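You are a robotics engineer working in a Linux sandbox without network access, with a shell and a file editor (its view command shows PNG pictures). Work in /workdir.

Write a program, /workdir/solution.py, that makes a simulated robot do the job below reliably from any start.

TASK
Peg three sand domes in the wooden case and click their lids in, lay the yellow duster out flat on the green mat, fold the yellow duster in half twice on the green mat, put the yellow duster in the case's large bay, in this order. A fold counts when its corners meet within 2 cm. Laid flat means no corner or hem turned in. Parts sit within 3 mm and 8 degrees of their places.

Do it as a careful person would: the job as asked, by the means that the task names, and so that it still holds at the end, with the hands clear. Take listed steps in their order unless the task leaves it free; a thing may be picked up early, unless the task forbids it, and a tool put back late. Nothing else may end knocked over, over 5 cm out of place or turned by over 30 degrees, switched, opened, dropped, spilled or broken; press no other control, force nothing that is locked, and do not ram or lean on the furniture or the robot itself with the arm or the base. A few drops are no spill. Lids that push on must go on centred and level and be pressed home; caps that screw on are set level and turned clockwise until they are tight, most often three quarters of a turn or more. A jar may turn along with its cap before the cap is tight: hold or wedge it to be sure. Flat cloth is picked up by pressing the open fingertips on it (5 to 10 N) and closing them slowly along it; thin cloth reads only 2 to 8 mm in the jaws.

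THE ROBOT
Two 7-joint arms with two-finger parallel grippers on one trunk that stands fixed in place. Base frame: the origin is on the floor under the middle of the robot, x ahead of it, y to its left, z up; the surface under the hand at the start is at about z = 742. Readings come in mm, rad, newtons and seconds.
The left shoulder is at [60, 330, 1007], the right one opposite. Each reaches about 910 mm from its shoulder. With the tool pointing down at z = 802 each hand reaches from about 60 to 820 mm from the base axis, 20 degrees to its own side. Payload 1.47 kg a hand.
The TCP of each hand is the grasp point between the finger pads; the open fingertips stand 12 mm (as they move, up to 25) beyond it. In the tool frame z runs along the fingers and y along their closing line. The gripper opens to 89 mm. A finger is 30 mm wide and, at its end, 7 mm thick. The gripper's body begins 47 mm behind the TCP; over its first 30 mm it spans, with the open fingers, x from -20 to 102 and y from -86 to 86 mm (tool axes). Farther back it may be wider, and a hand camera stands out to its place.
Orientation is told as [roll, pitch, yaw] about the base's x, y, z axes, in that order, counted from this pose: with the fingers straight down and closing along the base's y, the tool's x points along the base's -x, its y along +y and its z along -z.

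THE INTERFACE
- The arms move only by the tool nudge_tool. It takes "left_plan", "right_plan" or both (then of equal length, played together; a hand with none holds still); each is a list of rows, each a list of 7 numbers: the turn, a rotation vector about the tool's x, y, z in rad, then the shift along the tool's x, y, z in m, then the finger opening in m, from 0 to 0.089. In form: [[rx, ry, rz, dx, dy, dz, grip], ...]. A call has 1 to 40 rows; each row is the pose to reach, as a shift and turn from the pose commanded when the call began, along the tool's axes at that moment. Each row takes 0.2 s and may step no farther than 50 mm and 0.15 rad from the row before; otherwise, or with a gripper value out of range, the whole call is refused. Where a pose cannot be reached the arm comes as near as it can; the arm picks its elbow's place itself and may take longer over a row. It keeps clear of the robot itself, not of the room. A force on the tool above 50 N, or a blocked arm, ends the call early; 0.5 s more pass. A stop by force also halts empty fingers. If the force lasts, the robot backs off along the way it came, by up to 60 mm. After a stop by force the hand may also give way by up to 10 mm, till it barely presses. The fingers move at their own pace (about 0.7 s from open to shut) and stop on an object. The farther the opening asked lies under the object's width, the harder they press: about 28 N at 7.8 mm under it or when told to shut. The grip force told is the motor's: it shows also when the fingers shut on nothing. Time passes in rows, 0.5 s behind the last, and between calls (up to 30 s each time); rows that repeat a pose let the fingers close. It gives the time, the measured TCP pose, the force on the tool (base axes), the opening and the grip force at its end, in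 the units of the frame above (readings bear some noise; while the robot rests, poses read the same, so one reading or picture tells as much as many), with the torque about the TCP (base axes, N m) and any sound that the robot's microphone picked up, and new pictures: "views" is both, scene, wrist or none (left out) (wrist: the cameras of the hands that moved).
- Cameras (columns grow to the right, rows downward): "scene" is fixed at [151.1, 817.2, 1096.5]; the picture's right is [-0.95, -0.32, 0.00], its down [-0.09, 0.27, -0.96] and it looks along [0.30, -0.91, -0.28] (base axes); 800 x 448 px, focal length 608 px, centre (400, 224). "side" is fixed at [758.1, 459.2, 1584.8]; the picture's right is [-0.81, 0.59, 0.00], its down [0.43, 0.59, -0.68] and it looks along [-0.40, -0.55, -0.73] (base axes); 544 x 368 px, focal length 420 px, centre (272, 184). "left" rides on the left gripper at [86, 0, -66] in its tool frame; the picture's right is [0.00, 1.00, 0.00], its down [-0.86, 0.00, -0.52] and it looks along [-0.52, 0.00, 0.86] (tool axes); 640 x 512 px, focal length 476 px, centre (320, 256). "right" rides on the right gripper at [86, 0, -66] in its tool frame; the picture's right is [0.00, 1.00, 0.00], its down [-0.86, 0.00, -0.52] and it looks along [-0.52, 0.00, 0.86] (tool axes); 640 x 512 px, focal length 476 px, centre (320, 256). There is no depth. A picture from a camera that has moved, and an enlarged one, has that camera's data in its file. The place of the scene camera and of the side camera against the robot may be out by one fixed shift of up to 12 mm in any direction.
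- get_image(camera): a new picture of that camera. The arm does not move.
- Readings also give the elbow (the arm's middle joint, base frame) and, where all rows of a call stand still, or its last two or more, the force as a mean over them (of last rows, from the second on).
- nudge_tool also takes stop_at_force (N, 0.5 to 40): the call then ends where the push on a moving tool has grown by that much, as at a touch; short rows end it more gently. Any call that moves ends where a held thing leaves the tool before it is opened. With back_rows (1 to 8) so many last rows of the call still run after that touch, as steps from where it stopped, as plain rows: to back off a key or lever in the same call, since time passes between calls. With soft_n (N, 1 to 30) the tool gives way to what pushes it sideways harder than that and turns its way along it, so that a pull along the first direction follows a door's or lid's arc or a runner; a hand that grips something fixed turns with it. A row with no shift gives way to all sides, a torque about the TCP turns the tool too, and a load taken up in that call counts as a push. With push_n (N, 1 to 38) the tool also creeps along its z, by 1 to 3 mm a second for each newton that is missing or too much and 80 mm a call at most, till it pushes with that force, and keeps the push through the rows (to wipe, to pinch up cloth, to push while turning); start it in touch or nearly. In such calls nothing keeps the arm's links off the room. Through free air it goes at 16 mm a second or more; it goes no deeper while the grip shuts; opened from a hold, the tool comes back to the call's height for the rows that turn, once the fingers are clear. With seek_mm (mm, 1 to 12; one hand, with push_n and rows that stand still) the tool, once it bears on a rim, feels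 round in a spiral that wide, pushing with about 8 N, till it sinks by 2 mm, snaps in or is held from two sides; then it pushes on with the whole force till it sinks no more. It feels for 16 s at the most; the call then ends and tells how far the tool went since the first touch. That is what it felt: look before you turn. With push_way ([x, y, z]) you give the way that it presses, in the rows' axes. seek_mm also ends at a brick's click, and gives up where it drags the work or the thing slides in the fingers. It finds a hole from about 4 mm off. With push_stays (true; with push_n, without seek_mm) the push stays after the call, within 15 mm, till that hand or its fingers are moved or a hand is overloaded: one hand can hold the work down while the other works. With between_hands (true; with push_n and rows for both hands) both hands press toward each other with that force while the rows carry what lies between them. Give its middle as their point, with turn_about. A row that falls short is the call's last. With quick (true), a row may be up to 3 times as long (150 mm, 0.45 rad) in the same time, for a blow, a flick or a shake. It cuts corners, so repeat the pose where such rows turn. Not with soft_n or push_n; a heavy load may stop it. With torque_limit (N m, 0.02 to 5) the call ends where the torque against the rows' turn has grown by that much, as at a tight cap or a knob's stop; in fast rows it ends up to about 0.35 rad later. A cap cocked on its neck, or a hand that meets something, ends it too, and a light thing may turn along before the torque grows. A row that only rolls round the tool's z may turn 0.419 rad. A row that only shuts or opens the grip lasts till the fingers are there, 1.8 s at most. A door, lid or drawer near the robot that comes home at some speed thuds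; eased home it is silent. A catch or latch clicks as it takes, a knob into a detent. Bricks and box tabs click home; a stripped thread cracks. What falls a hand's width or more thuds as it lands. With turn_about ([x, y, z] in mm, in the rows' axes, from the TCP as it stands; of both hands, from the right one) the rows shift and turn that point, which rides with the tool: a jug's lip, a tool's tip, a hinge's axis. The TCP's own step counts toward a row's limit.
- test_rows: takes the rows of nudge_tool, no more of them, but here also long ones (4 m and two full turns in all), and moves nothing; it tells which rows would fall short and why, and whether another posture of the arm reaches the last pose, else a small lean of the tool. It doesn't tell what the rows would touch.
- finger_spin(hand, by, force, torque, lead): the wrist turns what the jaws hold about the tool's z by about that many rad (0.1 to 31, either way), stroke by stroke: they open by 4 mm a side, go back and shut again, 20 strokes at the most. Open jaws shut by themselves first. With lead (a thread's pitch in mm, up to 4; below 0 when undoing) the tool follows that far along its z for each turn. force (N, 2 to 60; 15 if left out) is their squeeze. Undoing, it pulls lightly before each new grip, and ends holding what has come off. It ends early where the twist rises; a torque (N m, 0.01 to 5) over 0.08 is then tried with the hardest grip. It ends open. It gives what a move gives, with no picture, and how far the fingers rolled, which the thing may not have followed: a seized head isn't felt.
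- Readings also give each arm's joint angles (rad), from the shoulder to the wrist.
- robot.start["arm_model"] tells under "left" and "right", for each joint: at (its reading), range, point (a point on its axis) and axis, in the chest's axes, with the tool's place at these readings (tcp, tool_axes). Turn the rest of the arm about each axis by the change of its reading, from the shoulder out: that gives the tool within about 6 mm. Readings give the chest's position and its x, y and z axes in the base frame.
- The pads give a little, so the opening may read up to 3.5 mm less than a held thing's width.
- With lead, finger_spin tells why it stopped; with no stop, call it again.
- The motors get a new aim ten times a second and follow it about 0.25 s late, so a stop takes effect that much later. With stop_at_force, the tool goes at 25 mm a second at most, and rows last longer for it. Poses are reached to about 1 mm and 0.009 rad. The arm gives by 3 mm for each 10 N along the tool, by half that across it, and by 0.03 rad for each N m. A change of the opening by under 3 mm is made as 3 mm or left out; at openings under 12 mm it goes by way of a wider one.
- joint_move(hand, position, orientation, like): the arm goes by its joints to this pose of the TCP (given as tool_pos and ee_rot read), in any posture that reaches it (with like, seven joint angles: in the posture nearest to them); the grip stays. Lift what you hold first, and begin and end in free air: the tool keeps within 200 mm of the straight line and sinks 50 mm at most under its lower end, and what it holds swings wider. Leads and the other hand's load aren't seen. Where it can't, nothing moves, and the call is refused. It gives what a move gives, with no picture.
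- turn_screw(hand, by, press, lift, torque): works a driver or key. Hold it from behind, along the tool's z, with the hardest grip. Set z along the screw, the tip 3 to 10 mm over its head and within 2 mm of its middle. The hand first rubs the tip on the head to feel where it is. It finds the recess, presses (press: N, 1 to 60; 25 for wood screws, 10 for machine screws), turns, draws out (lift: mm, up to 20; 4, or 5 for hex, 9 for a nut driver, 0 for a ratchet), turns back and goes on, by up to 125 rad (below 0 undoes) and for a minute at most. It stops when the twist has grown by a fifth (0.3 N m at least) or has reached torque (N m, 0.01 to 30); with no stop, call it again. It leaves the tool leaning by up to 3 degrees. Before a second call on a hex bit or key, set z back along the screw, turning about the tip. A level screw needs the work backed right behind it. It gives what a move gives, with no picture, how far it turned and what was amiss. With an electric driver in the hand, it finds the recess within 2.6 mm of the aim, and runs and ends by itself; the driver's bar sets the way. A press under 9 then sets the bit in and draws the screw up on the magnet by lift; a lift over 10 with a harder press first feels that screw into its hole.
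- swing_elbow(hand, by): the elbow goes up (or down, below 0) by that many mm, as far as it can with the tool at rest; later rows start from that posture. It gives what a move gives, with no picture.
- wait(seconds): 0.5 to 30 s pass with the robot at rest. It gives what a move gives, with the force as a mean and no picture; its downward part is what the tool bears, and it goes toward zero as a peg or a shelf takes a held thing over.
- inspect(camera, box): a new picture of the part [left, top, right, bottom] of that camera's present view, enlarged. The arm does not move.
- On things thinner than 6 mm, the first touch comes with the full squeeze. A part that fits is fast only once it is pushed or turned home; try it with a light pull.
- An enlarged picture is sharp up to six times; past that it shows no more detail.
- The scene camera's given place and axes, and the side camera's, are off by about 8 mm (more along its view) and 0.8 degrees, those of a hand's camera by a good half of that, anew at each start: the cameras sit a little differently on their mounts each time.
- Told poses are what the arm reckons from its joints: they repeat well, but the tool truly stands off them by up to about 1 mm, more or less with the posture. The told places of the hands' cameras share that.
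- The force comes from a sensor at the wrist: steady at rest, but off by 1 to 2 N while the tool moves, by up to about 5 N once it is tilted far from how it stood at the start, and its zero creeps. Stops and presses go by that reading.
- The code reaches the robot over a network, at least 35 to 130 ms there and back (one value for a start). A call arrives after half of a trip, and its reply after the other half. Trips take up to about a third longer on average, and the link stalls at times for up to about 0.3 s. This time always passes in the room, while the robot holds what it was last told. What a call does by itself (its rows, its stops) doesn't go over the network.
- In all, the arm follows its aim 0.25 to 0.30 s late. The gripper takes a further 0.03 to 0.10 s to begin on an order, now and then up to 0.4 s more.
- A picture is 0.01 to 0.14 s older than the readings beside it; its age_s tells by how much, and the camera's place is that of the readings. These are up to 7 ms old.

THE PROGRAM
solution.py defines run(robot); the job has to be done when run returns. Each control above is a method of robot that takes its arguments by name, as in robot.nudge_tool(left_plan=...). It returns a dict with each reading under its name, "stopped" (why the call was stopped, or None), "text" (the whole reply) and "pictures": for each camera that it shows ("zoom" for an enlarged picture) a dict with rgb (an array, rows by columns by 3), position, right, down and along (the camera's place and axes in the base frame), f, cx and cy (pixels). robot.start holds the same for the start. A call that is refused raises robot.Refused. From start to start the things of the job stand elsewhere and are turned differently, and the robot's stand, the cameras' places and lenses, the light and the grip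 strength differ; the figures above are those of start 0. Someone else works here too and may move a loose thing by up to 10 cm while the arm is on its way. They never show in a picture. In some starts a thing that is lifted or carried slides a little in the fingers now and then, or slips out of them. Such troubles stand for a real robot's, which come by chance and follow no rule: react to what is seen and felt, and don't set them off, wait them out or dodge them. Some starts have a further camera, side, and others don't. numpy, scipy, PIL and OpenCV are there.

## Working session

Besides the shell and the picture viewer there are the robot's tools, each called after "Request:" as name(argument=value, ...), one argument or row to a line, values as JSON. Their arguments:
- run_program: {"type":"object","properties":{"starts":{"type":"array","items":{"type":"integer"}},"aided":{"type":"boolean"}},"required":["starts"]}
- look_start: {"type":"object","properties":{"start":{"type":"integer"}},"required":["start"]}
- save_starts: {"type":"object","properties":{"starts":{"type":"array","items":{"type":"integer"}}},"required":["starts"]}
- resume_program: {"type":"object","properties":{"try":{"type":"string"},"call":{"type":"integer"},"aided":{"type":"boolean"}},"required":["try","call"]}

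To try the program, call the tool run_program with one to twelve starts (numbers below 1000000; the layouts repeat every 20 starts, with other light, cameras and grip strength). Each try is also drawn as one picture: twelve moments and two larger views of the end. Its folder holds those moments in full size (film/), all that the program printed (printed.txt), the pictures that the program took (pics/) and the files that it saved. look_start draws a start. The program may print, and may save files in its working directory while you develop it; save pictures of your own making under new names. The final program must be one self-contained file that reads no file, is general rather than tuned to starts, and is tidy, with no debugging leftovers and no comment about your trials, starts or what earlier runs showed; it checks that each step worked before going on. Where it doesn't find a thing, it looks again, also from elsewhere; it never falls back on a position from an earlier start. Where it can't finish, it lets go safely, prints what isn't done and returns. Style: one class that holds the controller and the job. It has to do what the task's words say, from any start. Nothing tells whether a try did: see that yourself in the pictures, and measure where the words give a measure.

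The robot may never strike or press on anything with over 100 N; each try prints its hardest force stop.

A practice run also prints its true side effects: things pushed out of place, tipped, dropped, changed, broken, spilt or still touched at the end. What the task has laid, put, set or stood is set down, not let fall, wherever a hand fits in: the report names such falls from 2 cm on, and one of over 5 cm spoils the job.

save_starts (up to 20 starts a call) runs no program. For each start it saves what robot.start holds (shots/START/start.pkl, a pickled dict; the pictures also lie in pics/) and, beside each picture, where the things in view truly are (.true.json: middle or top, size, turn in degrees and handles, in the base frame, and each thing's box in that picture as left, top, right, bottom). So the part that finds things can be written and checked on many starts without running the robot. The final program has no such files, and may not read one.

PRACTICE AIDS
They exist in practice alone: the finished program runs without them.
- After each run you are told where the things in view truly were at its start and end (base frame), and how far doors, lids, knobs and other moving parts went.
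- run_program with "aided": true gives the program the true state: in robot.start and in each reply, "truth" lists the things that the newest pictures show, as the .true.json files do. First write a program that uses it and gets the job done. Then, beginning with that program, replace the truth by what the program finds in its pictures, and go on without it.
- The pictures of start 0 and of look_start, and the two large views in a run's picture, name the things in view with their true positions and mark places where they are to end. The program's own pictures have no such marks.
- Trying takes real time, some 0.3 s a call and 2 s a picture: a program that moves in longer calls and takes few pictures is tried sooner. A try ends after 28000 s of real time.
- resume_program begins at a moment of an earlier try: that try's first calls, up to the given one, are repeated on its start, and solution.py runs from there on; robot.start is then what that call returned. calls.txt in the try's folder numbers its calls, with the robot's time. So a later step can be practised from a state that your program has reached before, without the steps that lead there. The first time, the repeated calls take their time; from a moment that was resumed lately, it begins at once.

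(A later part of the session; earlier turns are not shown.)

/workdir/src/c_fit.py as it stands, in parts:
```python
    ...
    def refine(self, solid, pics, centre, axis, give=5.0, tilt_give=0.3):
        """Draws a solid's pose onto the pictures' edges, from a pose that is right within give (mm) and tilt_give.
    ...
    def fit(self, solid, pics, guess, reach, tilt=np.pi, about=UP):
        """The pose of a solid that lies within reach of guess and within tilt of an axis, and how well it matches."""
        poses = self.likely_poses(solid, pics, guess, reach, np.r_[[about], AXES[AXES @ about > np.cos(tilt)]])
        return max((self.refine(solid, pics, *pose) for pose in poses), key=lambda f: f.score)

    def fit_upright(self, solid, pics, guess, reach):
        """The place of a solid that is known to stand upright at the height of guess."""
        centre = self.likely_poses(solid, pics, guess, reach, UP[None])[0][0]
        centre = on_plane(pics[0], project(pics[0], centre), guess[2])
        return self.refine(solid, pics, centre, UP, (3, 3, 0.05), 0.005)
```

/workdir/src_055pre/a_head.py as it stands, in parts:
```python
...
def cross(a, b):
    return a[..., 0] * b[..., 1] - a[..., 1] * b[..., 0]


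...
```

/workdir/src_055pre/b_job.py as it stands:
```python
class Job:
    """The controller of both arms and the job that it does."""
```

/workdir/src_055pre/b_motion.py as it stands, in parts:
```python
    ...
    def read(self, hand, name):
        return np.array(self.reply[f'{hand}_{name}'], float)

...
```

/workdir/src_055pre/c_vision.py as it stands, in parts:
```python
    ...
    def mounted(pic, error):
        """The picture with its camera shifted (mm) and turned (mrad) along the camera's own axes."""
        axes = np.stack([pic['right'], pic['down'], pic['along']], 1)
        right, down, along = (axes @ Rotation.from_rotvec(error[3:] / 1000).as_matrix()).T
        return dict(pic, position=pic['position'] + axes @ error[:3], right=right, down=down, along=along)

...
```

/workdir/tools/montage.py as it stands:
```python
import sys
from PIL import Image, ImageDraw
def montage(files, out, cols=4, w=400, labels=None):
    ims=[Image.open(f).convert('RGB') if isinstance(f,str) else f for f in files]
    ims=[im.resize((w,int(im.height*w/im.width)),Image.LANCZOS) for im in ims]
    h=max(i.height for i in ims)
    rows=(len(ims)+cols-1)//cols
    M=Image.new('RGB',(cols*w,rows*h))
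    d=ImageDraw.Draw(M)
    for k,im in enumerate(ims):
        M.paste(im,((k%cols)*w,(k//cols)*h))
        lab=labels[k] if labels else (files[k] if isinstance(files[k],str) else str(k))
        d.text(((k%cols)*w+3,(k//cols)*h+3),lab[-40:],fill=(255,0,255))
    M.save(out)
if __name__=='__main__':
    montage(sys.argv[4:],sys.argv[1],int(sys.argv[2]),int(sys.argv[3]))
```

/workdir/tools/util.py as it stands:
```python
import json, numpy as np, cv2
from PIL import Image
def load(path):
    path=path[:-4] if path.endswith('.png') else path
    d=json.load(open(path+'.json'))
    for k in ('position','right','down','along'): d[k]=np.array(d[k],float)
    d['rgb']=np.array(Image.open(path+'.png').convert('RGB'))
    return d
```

View /workdir/tmp/a.png

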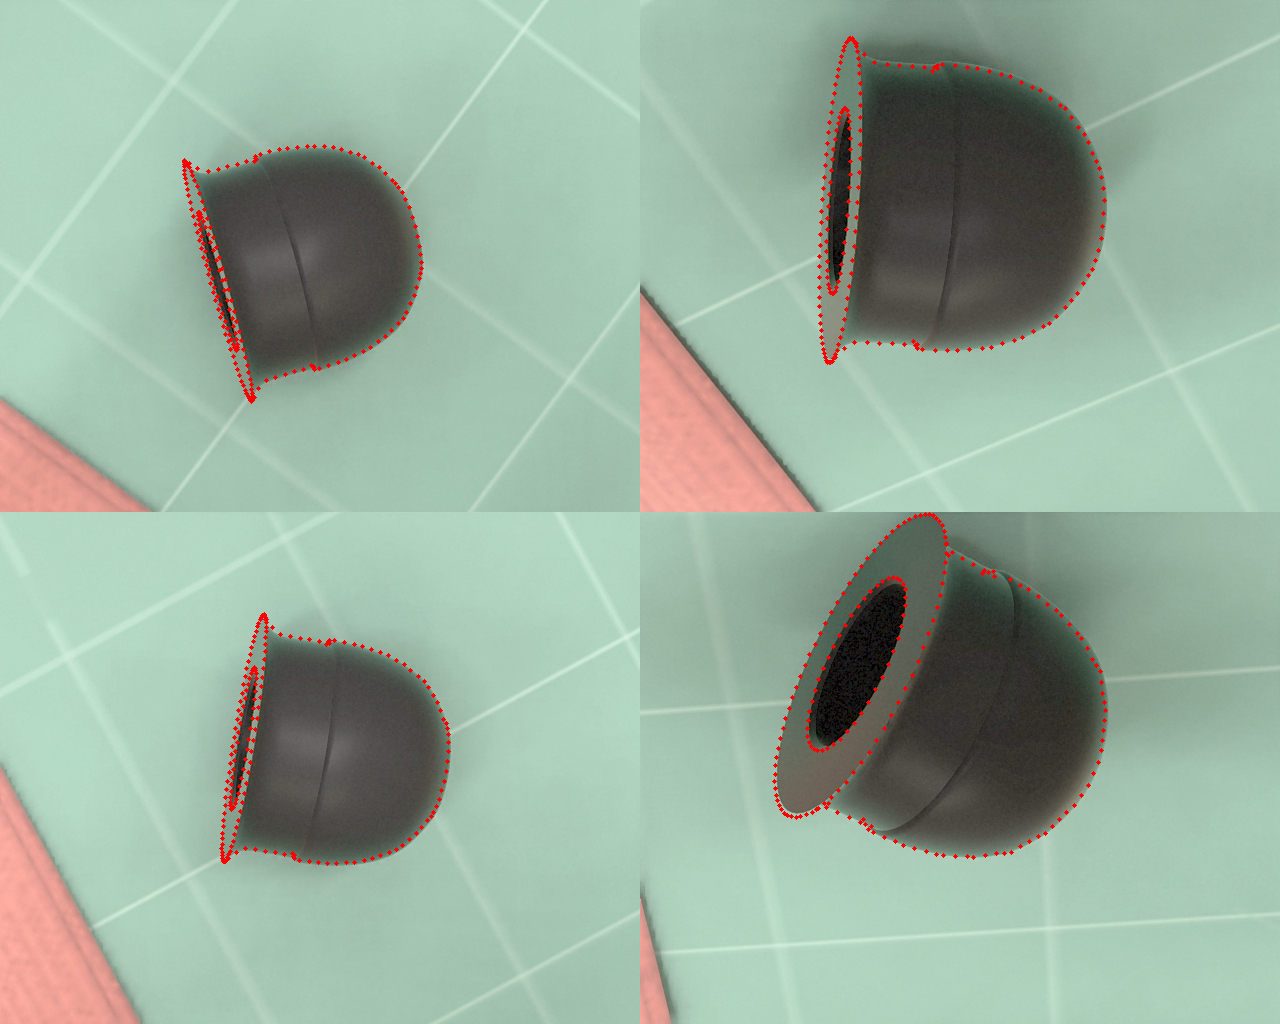

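```bash
cd /workdir; grep -n "inspect" runs/054_start146/calls.txt | head -5; cat > tools/domecmp.py <<'E'
import sys,re,ast,glob; sys.path[:0]=['/workdir','/workdir/tools']
import numpy as np, solution as N, old054 as O
from util import load
num=lambda s:np.array([float(v) for v in re.findall(r'-?\d+\.?\d*(?:e[+-]\d+)?',s)])
res={}
for d in sorted(glob.glob('runs/054*'))[:int(sys.argv[1])]:
    log=open(d+'/log.txt').read(); cal=np.array(ast.literal_eval(re.search(r'CAL (\[.*?\])',log).group(1))[:6])
    Z=[(int(l.split()[0].rstrip(':')),float(l.split()[1])) for l in open(d+'/calls.txt') if 'inspect' in l]
    def L(n):
        p=load(d+'/pics/%03d_zoom'%n); p['cx']-=.5; p['cy']-=.5
        return N.Job.mounted(p,cal)
    seen={}
    for l in log.split('\n'):
        m=re.match(r'\s*(\S+) (top|both|held|target|seat) (?:\[.*?\] )?dome \[(.*?)\] tilt (\S+) az (\S+) match (\S+)',l)
        if not m: continue
        t,tag,c=float(m.group(1)),m.group(2),num(m.group(3)); tilt,az=np.radians(float(m.group(4))),float(m.group(5))
        seen[tag]=seen.get(tag,0)+1
        if seen[tag]>2: continue
        ax=np.array([np.sin(tilt)*np.cos(az),np.sin(tilt)*np.sin(az),np.cos(tilt)])
        zs=[n for n,tt in Z if tt<=t+0.06]
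        pics=[L(n) for n in (zs[-2:] if tag in('both','seat') else zs[-1:])]
        out=[]
        for M in (O,N):
            J=M.Job.__new__(M.Job)
            if tag=='held': f=J.refine(M.DOME,pics,c,ax,0.7,0.1)
            elif tag=='target': f=J.fit_upright(M.DOME,pics,c,7)
            else: f=J.fit(M.DOME,pics,c,7,0.5)
            out.append(f)
        o,n=out
        res.setdefault(tag,[]).append([*((n.centre-o.centre)@np.stack([pics[-1]['right'],np.cross([0,0,1],pics[-1]['right']),[0,0,1]],1)),np.degrees(o.tilt),np.degrees(n.tilt),float(m.group(6)),o.match,n.match])
np.set_printoptions(precision=2,suppress=True,linewidth=150)
for k,v in res.items(): v=np.array(v); print(k,len(v),'\n mean',v.mean(0),'\n std ',v.std(0),'\n min ',v.min(0))
E
time python3 tools/domecmp.py 8
```

```text
28:28 44.9 s inspect
30:30 47.9 s inspect
38:38 62.7 s inspect
39:39 62.9 s inspect
50:50 78.3 s inspectTraceback (most recent call last):
  File "/workdir/tools/domecmp.py", line 27, in <module>
    else: f=J.fit(M.DOME,pics,c,7,0.5)
            ~~~~~^^^^^^^^^^^^^^^^^^^^^
  File "/workdir/tools/old054.py", line 730, in fit
    return max((self.refine(solid, pics, *pose) for pose in poses), key=lambda f: f.score)
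  File "/workdir/tools/old054.py", line 730, in <genexpr>
    return max((self.refine(solid, pics, *pose) for pose in poses), key=lambda f: f.score)
                ~~~~~~~~~~~^^^^^^^^^^^^^^^^^^^^
  File "/workdir/tools/old054.py", line 712, in refine
    match=min(m.mean() for m in matches), score=sum((m - 0.25).sum() for m in matches))
          ~~~^^^^^^^^^^^^^^^^^^^^^^^^^^^
ValueError: min() iterable argument is empty

real	0m0.725s
user	0m0.838s
sys	0m0.085s
```

```bash
cd /workdir; python3 - <<'E'
s=open('tools/domecmp.py').read()
s=s.replace("""    def L(n):
        p=load(d+'/pics/%03d_zoom'%n)""","""    F=sorted(glob.glob(d+'/pics/*_zoom.png'),key=lambda f:int(f.split('/')[-1].split('_')[0]))
    def L(n):
        p=load(F[n])""")
s=s.replace("""        zs=[n for n,tt in Z if tt<=t+0.06]
        pics=[L(n) for n in (zs[-2:] if tag in('both','seat') else zs[-1:])]""","""        k=[i for i,(n,tt) in enumerate(Z) if tt>=t-0.06][0]+(tag=='target')
        pics=[L(n) for n in ((k-1,k) if tag in('both','seat') else (k,))]""")
open('tools/domecmp.py','w').write(s)
E
time python3 tools/domecmp.py 10
```

```text
top 20 
 mean [ 0.01 -0.05  0.21  8.77  8.83  0.73  0.73  0.77] 
 std  [0.12 0.14 0.97 7.85 8.   0.05 0.05 0.06] 
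 min  [-0.31 -0.33 -1.17  0.06  0.03  0.66  0.65  0.62]
both 20 
 mean [0.01 0.03 0.1  8.92 8.93 0.68 0.68 0.69] 
 std  [0.03 0.07 0.25 7.93 7.92 0.04 0.04 0.04] 
 min  [-0.04 -0.2  -0.35  0.07  0.05  0.6   0.59  0.59]
held 20 
 mean [-0.02  0.1   0.05  1.04  1.11  0.61  0.64  0.68] 
 std  [0.08 0.12 0.12 0.9  0.87 0.1  0.07 0.06] 
 min  [-0.35 -0.2  -0.41  0.03  0.15  0.37  0.4   0.47]
seat 20 
 mean [-0.04  0.05  0.26  0.4   0.41  0.52  0.52  0.6 ] 
 std  [0.09 0.06 0.25 0.23 0.24 0.04 0.03 0.05] 
 min  [-0.32 -0.03 -0.44  0.01  0.03  0.42  0.43  0.49]
target 20 
 mean [-0.01  0.03  0.    0.1   0.09  0.69  0.69  0.67] 
 std  [0.02 0.04 0.   0.05 0.04 0.02 0.02 0.02] 
 min  [-0.05 -0.04 -0.    0.01  0.01  0.66  0.66  0.62]
real	0m22.309s
user	0m21.691s
sys	0m0.669s
```

```bash
cd /workdir; grep -H -A1 " corners \[" runs/054*/log.txt | grep -v "^--" | sed 's/runs.054_start//; s/.log.txt.//; s/array//g' | python3 -c "
import sys,re
for l in sys.stdin:
    if 'TRUE corners' in l or 'PIC' in l or 'ROUND' in l or 'look again' in l or 'FOLDED' in l: continue
    print(re.sub(r'(\d+)\.\d{2,}',r'\1',l.rstrip())[:150])" | paste - - | sed 's/ \+/ /g' | cut -c1-220; python3 tools/rounds.py '054*' | cut -c1-260
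```

```text
140 576.5 corners [ 365. -170.] 330 {'left': None, 'right': ([ 700, -200])}	140 576.5 TRUE look [[642, -238, 33], [702, -203, 1], [373, -176, 1], [415, -234, 33]]
140 588.7 corners [ 365. -170.] 330 {'left': None, 'right': ([ 707, -199])}	140 588.7 TRUE look [[642, -238, 33], [709, -202, 1], [377, -167, 2], [415, -233, 33]]
140 658.7 corners [ 365. -170.] 313 {'left': ([ 347 , -200]), 'right': ([ 660, -191])}	140 658.7 TRUE look [[348, -202, 1], [659, -193, 1], [629, -235, 33], [409, -231, 36]]
1401055.6 corners [ 365. -170.] 333 {'left': ([ 346, -203]), 'right': ([ 682, -192 ])}	1401055.6 TRUE look [[349, -203, 1], [419, -238, 34], [643, -236, 34], [680, -193, 1]]
1401201.3 corners [ 365. -170.] 315 {'left': None, 'right': ([ 713 , -208])}	1401201.3 TRUE look [[401, -225, 47], [633, -232, 34], [715, -217, 5], [403, -164, 1]]
1401214.5 corners [ 365. -170.] 315 {'left': None, 'right': ([ 713, -209])}	1401214.5 TRUE look [[401, -226, 46], [633, -233, 33], [715, -217, 7], [403, -167, 1]]
1401296.4 corners [ 365. -170.] 329 {'left': ([ 366, -201 ]), 'right': ([ 701, -207])}	1401296.4 TRUE look [[701, -207, 4], [647, -238, 32], [410, -240, 34], [369, -202, 5]]
142 787.2 corners [406. -68.] 315 {'left': ([ 419, -105]), 'right': ([ 735, -121 ])}	142 787.2 TRUE look [[453, -131, 34], [687, -136, 32], [735, -123, 1], [420, -106, 1]]
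144 578.0 corners [ 365. -160.] 305 {'left': ([ 360, -196]), 'right': ([ 675, -196])}	144 578.0 TRUE look [[671, -199, 3], [361, -198, 1], [406, -226, 37], [625, -222, 37]]
1441306.9 corners [ 365. -160.] 315 {'left': ([ 361, -206]), 'right': ([ 678, -215])}	1441306.9 TRUE look [[362, -206, 1], [677, -217, 4], [634, -223, 35], [411, -221, 34]]
1481150.9 corners [406. -63.] 318 {'left': ([ 400, -111]), 'right': ([ 717, -115])}	1481150.9 TRUE look [[717, -113, 7], [408, -114, 1], [448, -123, 36], [681, -123, 36]]
151 681.4 corners [429. -16.] 336 {'left': ([445, -30]), 'right': ([780, -61])}	151 681.4 TRUE look [[725, -82, 32], [783, -63, 1], [449, -30, 1], [467, -80, 36]]
1511129.5 corners [429. -16.] 336 {'left': ([437, -81]), 'right': ([768, -76 ])}	1511129.5 TRUE look [[486, -72, 71], [446, -86, 17], [770, -75, 2], [726, -86, 30]]
153 583.0 corners [ 365. -167.] 338 {'left': ([ 372, -209]), 'right': ([ 708, -210])}	153 583.0 TRUE look [[420, -238, 76], [376, -211, 10], [709, -212, 1], [656, -227, 34]]
153 843.0 corners [ 365. -167.] 335 {'left': ([ 367, -191]), 'right': ([ 701, -203])}	153 843.0 TRUE look [[649, -234, 32], [702, -206, 1], [372, -192, 11], [412, -230, 32]]
154 470.2 corners [431. -21.] 336 {'left': ([442, -57]), 'right': ([780, -81])}	154 470.2 TRUE look [[778, -85, 1], [726, -87, 31], [482, -83, 31], [446, -55, 1]]
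155 533.2 corners [430. -14.] 335 {'left': ([435, -76]), 'right': ([769, -70])}	155 533.2 TRUE look [[768, -72, 1], [723, -94, 30], [487, -73, 49], [436, -76, 8]]
1551153.2 corners [430. -14.] 333 {'left': ([419, -37]), 'right': ([754, -38])}	1551153.2 TRUE look [[725, -78, 36], [756, -41, 1], [419, -39, 1], [475, -95, 50]]
156 700.9 corners [407. -74.] 309 {'left': ([423, -97]), 'right': ([ 734, -135 ])}	156 700.9 TRUE look [[456, -140, 33], [681, -154, 29], [738, -139, 2], [434, -94, 1]]
1561024.4 corners [407. -74.] 333 {'left': ([397, -99]), 'right': ([ 731, -101])}	1561024.4 TRUE look [[398, -99, 5], [453, -144, 31], [694, -136, 34], [733, -101, 2]]
159 539.7 corners [ 365. -162.] 337 {'left': ([ 386, -184]), 'right': ([ 725, -205])}	159 539.7 TRUE look [[724, -212, 1], [669, -234, 26], [405, -219, 34], [388, -185, 1]]
159 668.6 corners [ 365. -162.] 315 {'left': ([ 361, -189 ]), 'right': ([ 673, -192])}	159 668.6 TRUE look [[640, -221, 37], [414, -220, 34], [361, -187, 1], [667, -189, 1]]
1591049.7 corners [ 365. -162.] 312 {'left': ([ 373, -195]), 'right': ([ 655, -189 ])}	1591049.7 TRUE look [[400, -196, 4], [652, -189, 6], [628, -220, 35], [402, -225, 39]]
1591062.3 corners [ 365. -162.] 312 {'left': ([ 373, -192]), 'right': ([ 655, -188])}	1591062.3 TRUE look [[401, -193, 3], [653, -189, 7], [628, -221, 35], [403, -225, 40]]
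('-1', '<15') 8 dt 12 next flaw q [5.0, 6.0, 7.0, 9.0, 10.0] <=11: 100%
('-1', '<30') 3 dt 14 next flaw q [11.0, 13.0, 17.0, 21.0, 23.0] <=11: 33%
('1', '<15') 8 dt 12 next flaw q [5.0, 6.0, 10.0, 12.0, 13.0] <=11: 62%
('1', '<30') 10 dt 13 next flaw q [6.0, 8.0, 14.0, 17.0, 18.0] <=11: 30%
('1', '<65') 19 dt 13 next flaw q [11.0, 17.0, 31.0, 36.0, 37.0] <=11: 16%
('FLAT', '<15') 17 dt 89 next flaw q [147.0, 156.0, 172.0, 200.0, 200.0] <=11: 0%
('ends', 'closed') 24 dt 42 next flaw q [164.0, 198.0, 200.0, 200.0, 200.0] <=11: 0%
('fetch', 'closed') 6 dt 32 next flaw q [200.0, 200.0, 200.0, 200.0, 200.0] <=11: 0%
('hem+1', '<15') 1 dt 46 next flaw q [38.0, 38.0, 38.0, 38.0, 38.0] <=11: 0%
('hem+1', '<30') 1 dt 34 next flaw q [30.0, 30.0, 30.0, 30.0, 30.0] <=11: 0%
('hem+1', '<65') 7 dt 33 next flaw q [8.0, 10.0, 37.0, 41.0, 107.0] <=11: 29%
('hem+1', 'closed') 24 dt 37 next flaw q [16.0, 25.0, 50.0, 152.0, 200.0] <=11: 4%
('hem+1', 'open') 4 dt 35 next flaw q [11.0, 12.0, 12.0, 13.0, 13.0] <=11: 25%
('hem-1', '<15') 1 dt 35 next flaw q [10.0, 10.0, 10.0, 10.0, 10.0] <=11: 100%
('hem-1', '<30') 2 dt 39 next flaw q [19.0, 25.0, 36.0, 46.0, 52.0] <=11: 0%
('hem-1', '<65') 6 dt 37 next flaw q [8.0, 13.0, 20.0, 40.0, 46.0] <=11: 33%
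('hem-1', 'closed') 14 dt 40 next flaw q [24.0, 43.0, 126.0, 188.0, 200.0] <=11: 0%
('hem-1', 'open') 4 dt 42 next flaw q [19.0, 40.0, 66.0, 85.0, 92.0] <=11: 25%
('hem-1over', '<15') 1 dt 43 next flaw q [58.0, 58.0, 58.0, 58.0, 58.0] <=11: 0%
('hem-1over', '<65') 2 dt 34 next flaw q [42.0, 46.0, 53.0, 60.0, 64.0] <=11: 0%
('nearer', '<15') 9 dt 13 next flaw q [3.0, 3.0, 4.0, 5.0, 6.0] <=11: 100%
('one', 'closed') 32 dt 28 next flaw q [159.0, 200.0, 200.0, 200.0, 200.0] <=11: 0%
('one', 'open') 1 dt 34 next flaw q [200.0, 200.0, 200.0, 200.0, 200.0] <=11: 0%
('smooth', '<15') 17 dt 15 next flaw q [6.0, 9.0, 12.0, 12.0, 39.0] <=11: 41%
('smooth', '<30') 12 dt 15 next flaw q [8.0, 10.0, 14.0, 18.0, 20.0] <=11: 33%
('smooth', '<65') 23 dt 15 next flaw q [32.0, 32.0, 36.0, 38.0, 42.0] <=11: 0%
```

```bash
cd /workdir; python3 - <<'E'
import glob,json
for d,ts in (('140',(576.5,658.7,1201.3)),('159',(1049.7,))):
    for f in sorted(glob.glob(f'runs/054_start{d}/p*first_fold_left.json')):
        t=json.load(open(f))['t']
        if any(abs(t-x)<0.3 for x in ts): print(f[:-5]+'.png',end=' ')
E
echo; python3 tools/montage.py m.png 2 640 $(python3 - <<'E'
import glob,json
for d,ts in (('140',(576.5,658.7,1201.3)),('159',(1049.7,))):
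    for f in sorted(glob.glob(f'/workdir/runs/054_start{d}/p*first_fold_left.json')):
        t=json.load(open(f))['t']
        if any(abs(t-x)<0.3 for x in ts): print(f[:-5]+'.png',end=' ')
E
)
```

```text
runs/054_start140/p010_fold1-first_fold_left.png runs/054_start140/p016_fold1-first_fold_left.png runs/054_start140/p069_fold1-first_fold_left.png runs/054_start159/p056_fold1-first_fold_left.png 
```

View /workdir/m.png

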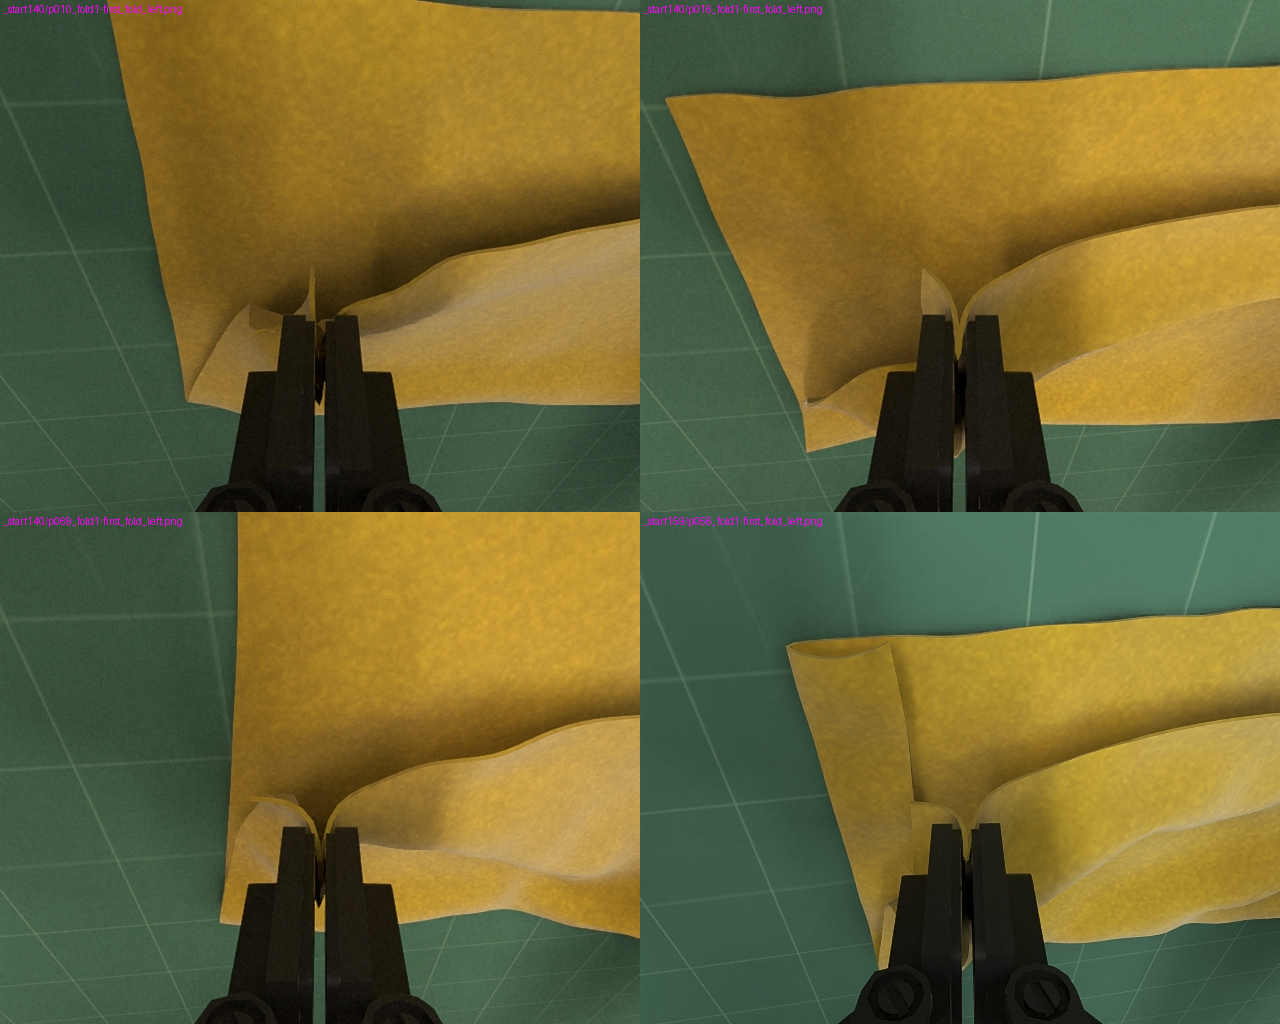

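```bash
cd /workdir; grep -H "MODE" runs/054*/log.txt | sed 's/runs.054_start//; s/.log.txt.*smooth.: //; s/,.*//' | tr '\n' ' '; echo; for c in 0.025 0.012; do echo $c; for d in $(grep -l "smooth': $c" runs/054*/log.txt); do grep "ROUND after\|DO \|FOLDED fold1\| iron " $d | awk '/ROUND after/{f=$4; if(p) printf "%s>%s ",last,f; p=0; last=f} /DO smooth/{if(last<30)p=1} /FOLDED fold1/{if(q) printf "[%s>%s] ",lo,$5; lo=$5; q=0; ff=1} / iron /{if(ff)q=1} /ROUND/{ff=0;q=0} /FOLDED raw/{ff=0}'; done; echo; done
```

```text
1400.025 1420.012 1440.025 1460.012 1480.025 1510.012 1530.025 1540.025 1550.025 1560.012 1580.012 1590.012 
0.025
[9.9>6.7] [6.7>17.5] 16>4 [16.3>16.8] 20>17 17>17 24>20 20>15 21>10 [11.0>6.3] 10>6 [12.1>9.4] [9.4>11.1] 10>9 9>9 13>12 12>8 [11.8>10.0] [10.0>9.6] 14>12 12>12 13>12 12>12 [11.0>6.3] 
0.012
11>5 19>20 20>25 17>8 [19.4>16.3] [16.3>17.1] 12>12 12>12 [10.1>5.9] 17>12 12>44 13>113 [4.8>4.6] 15>12 15>8 8>4 13>10 11>35 
```

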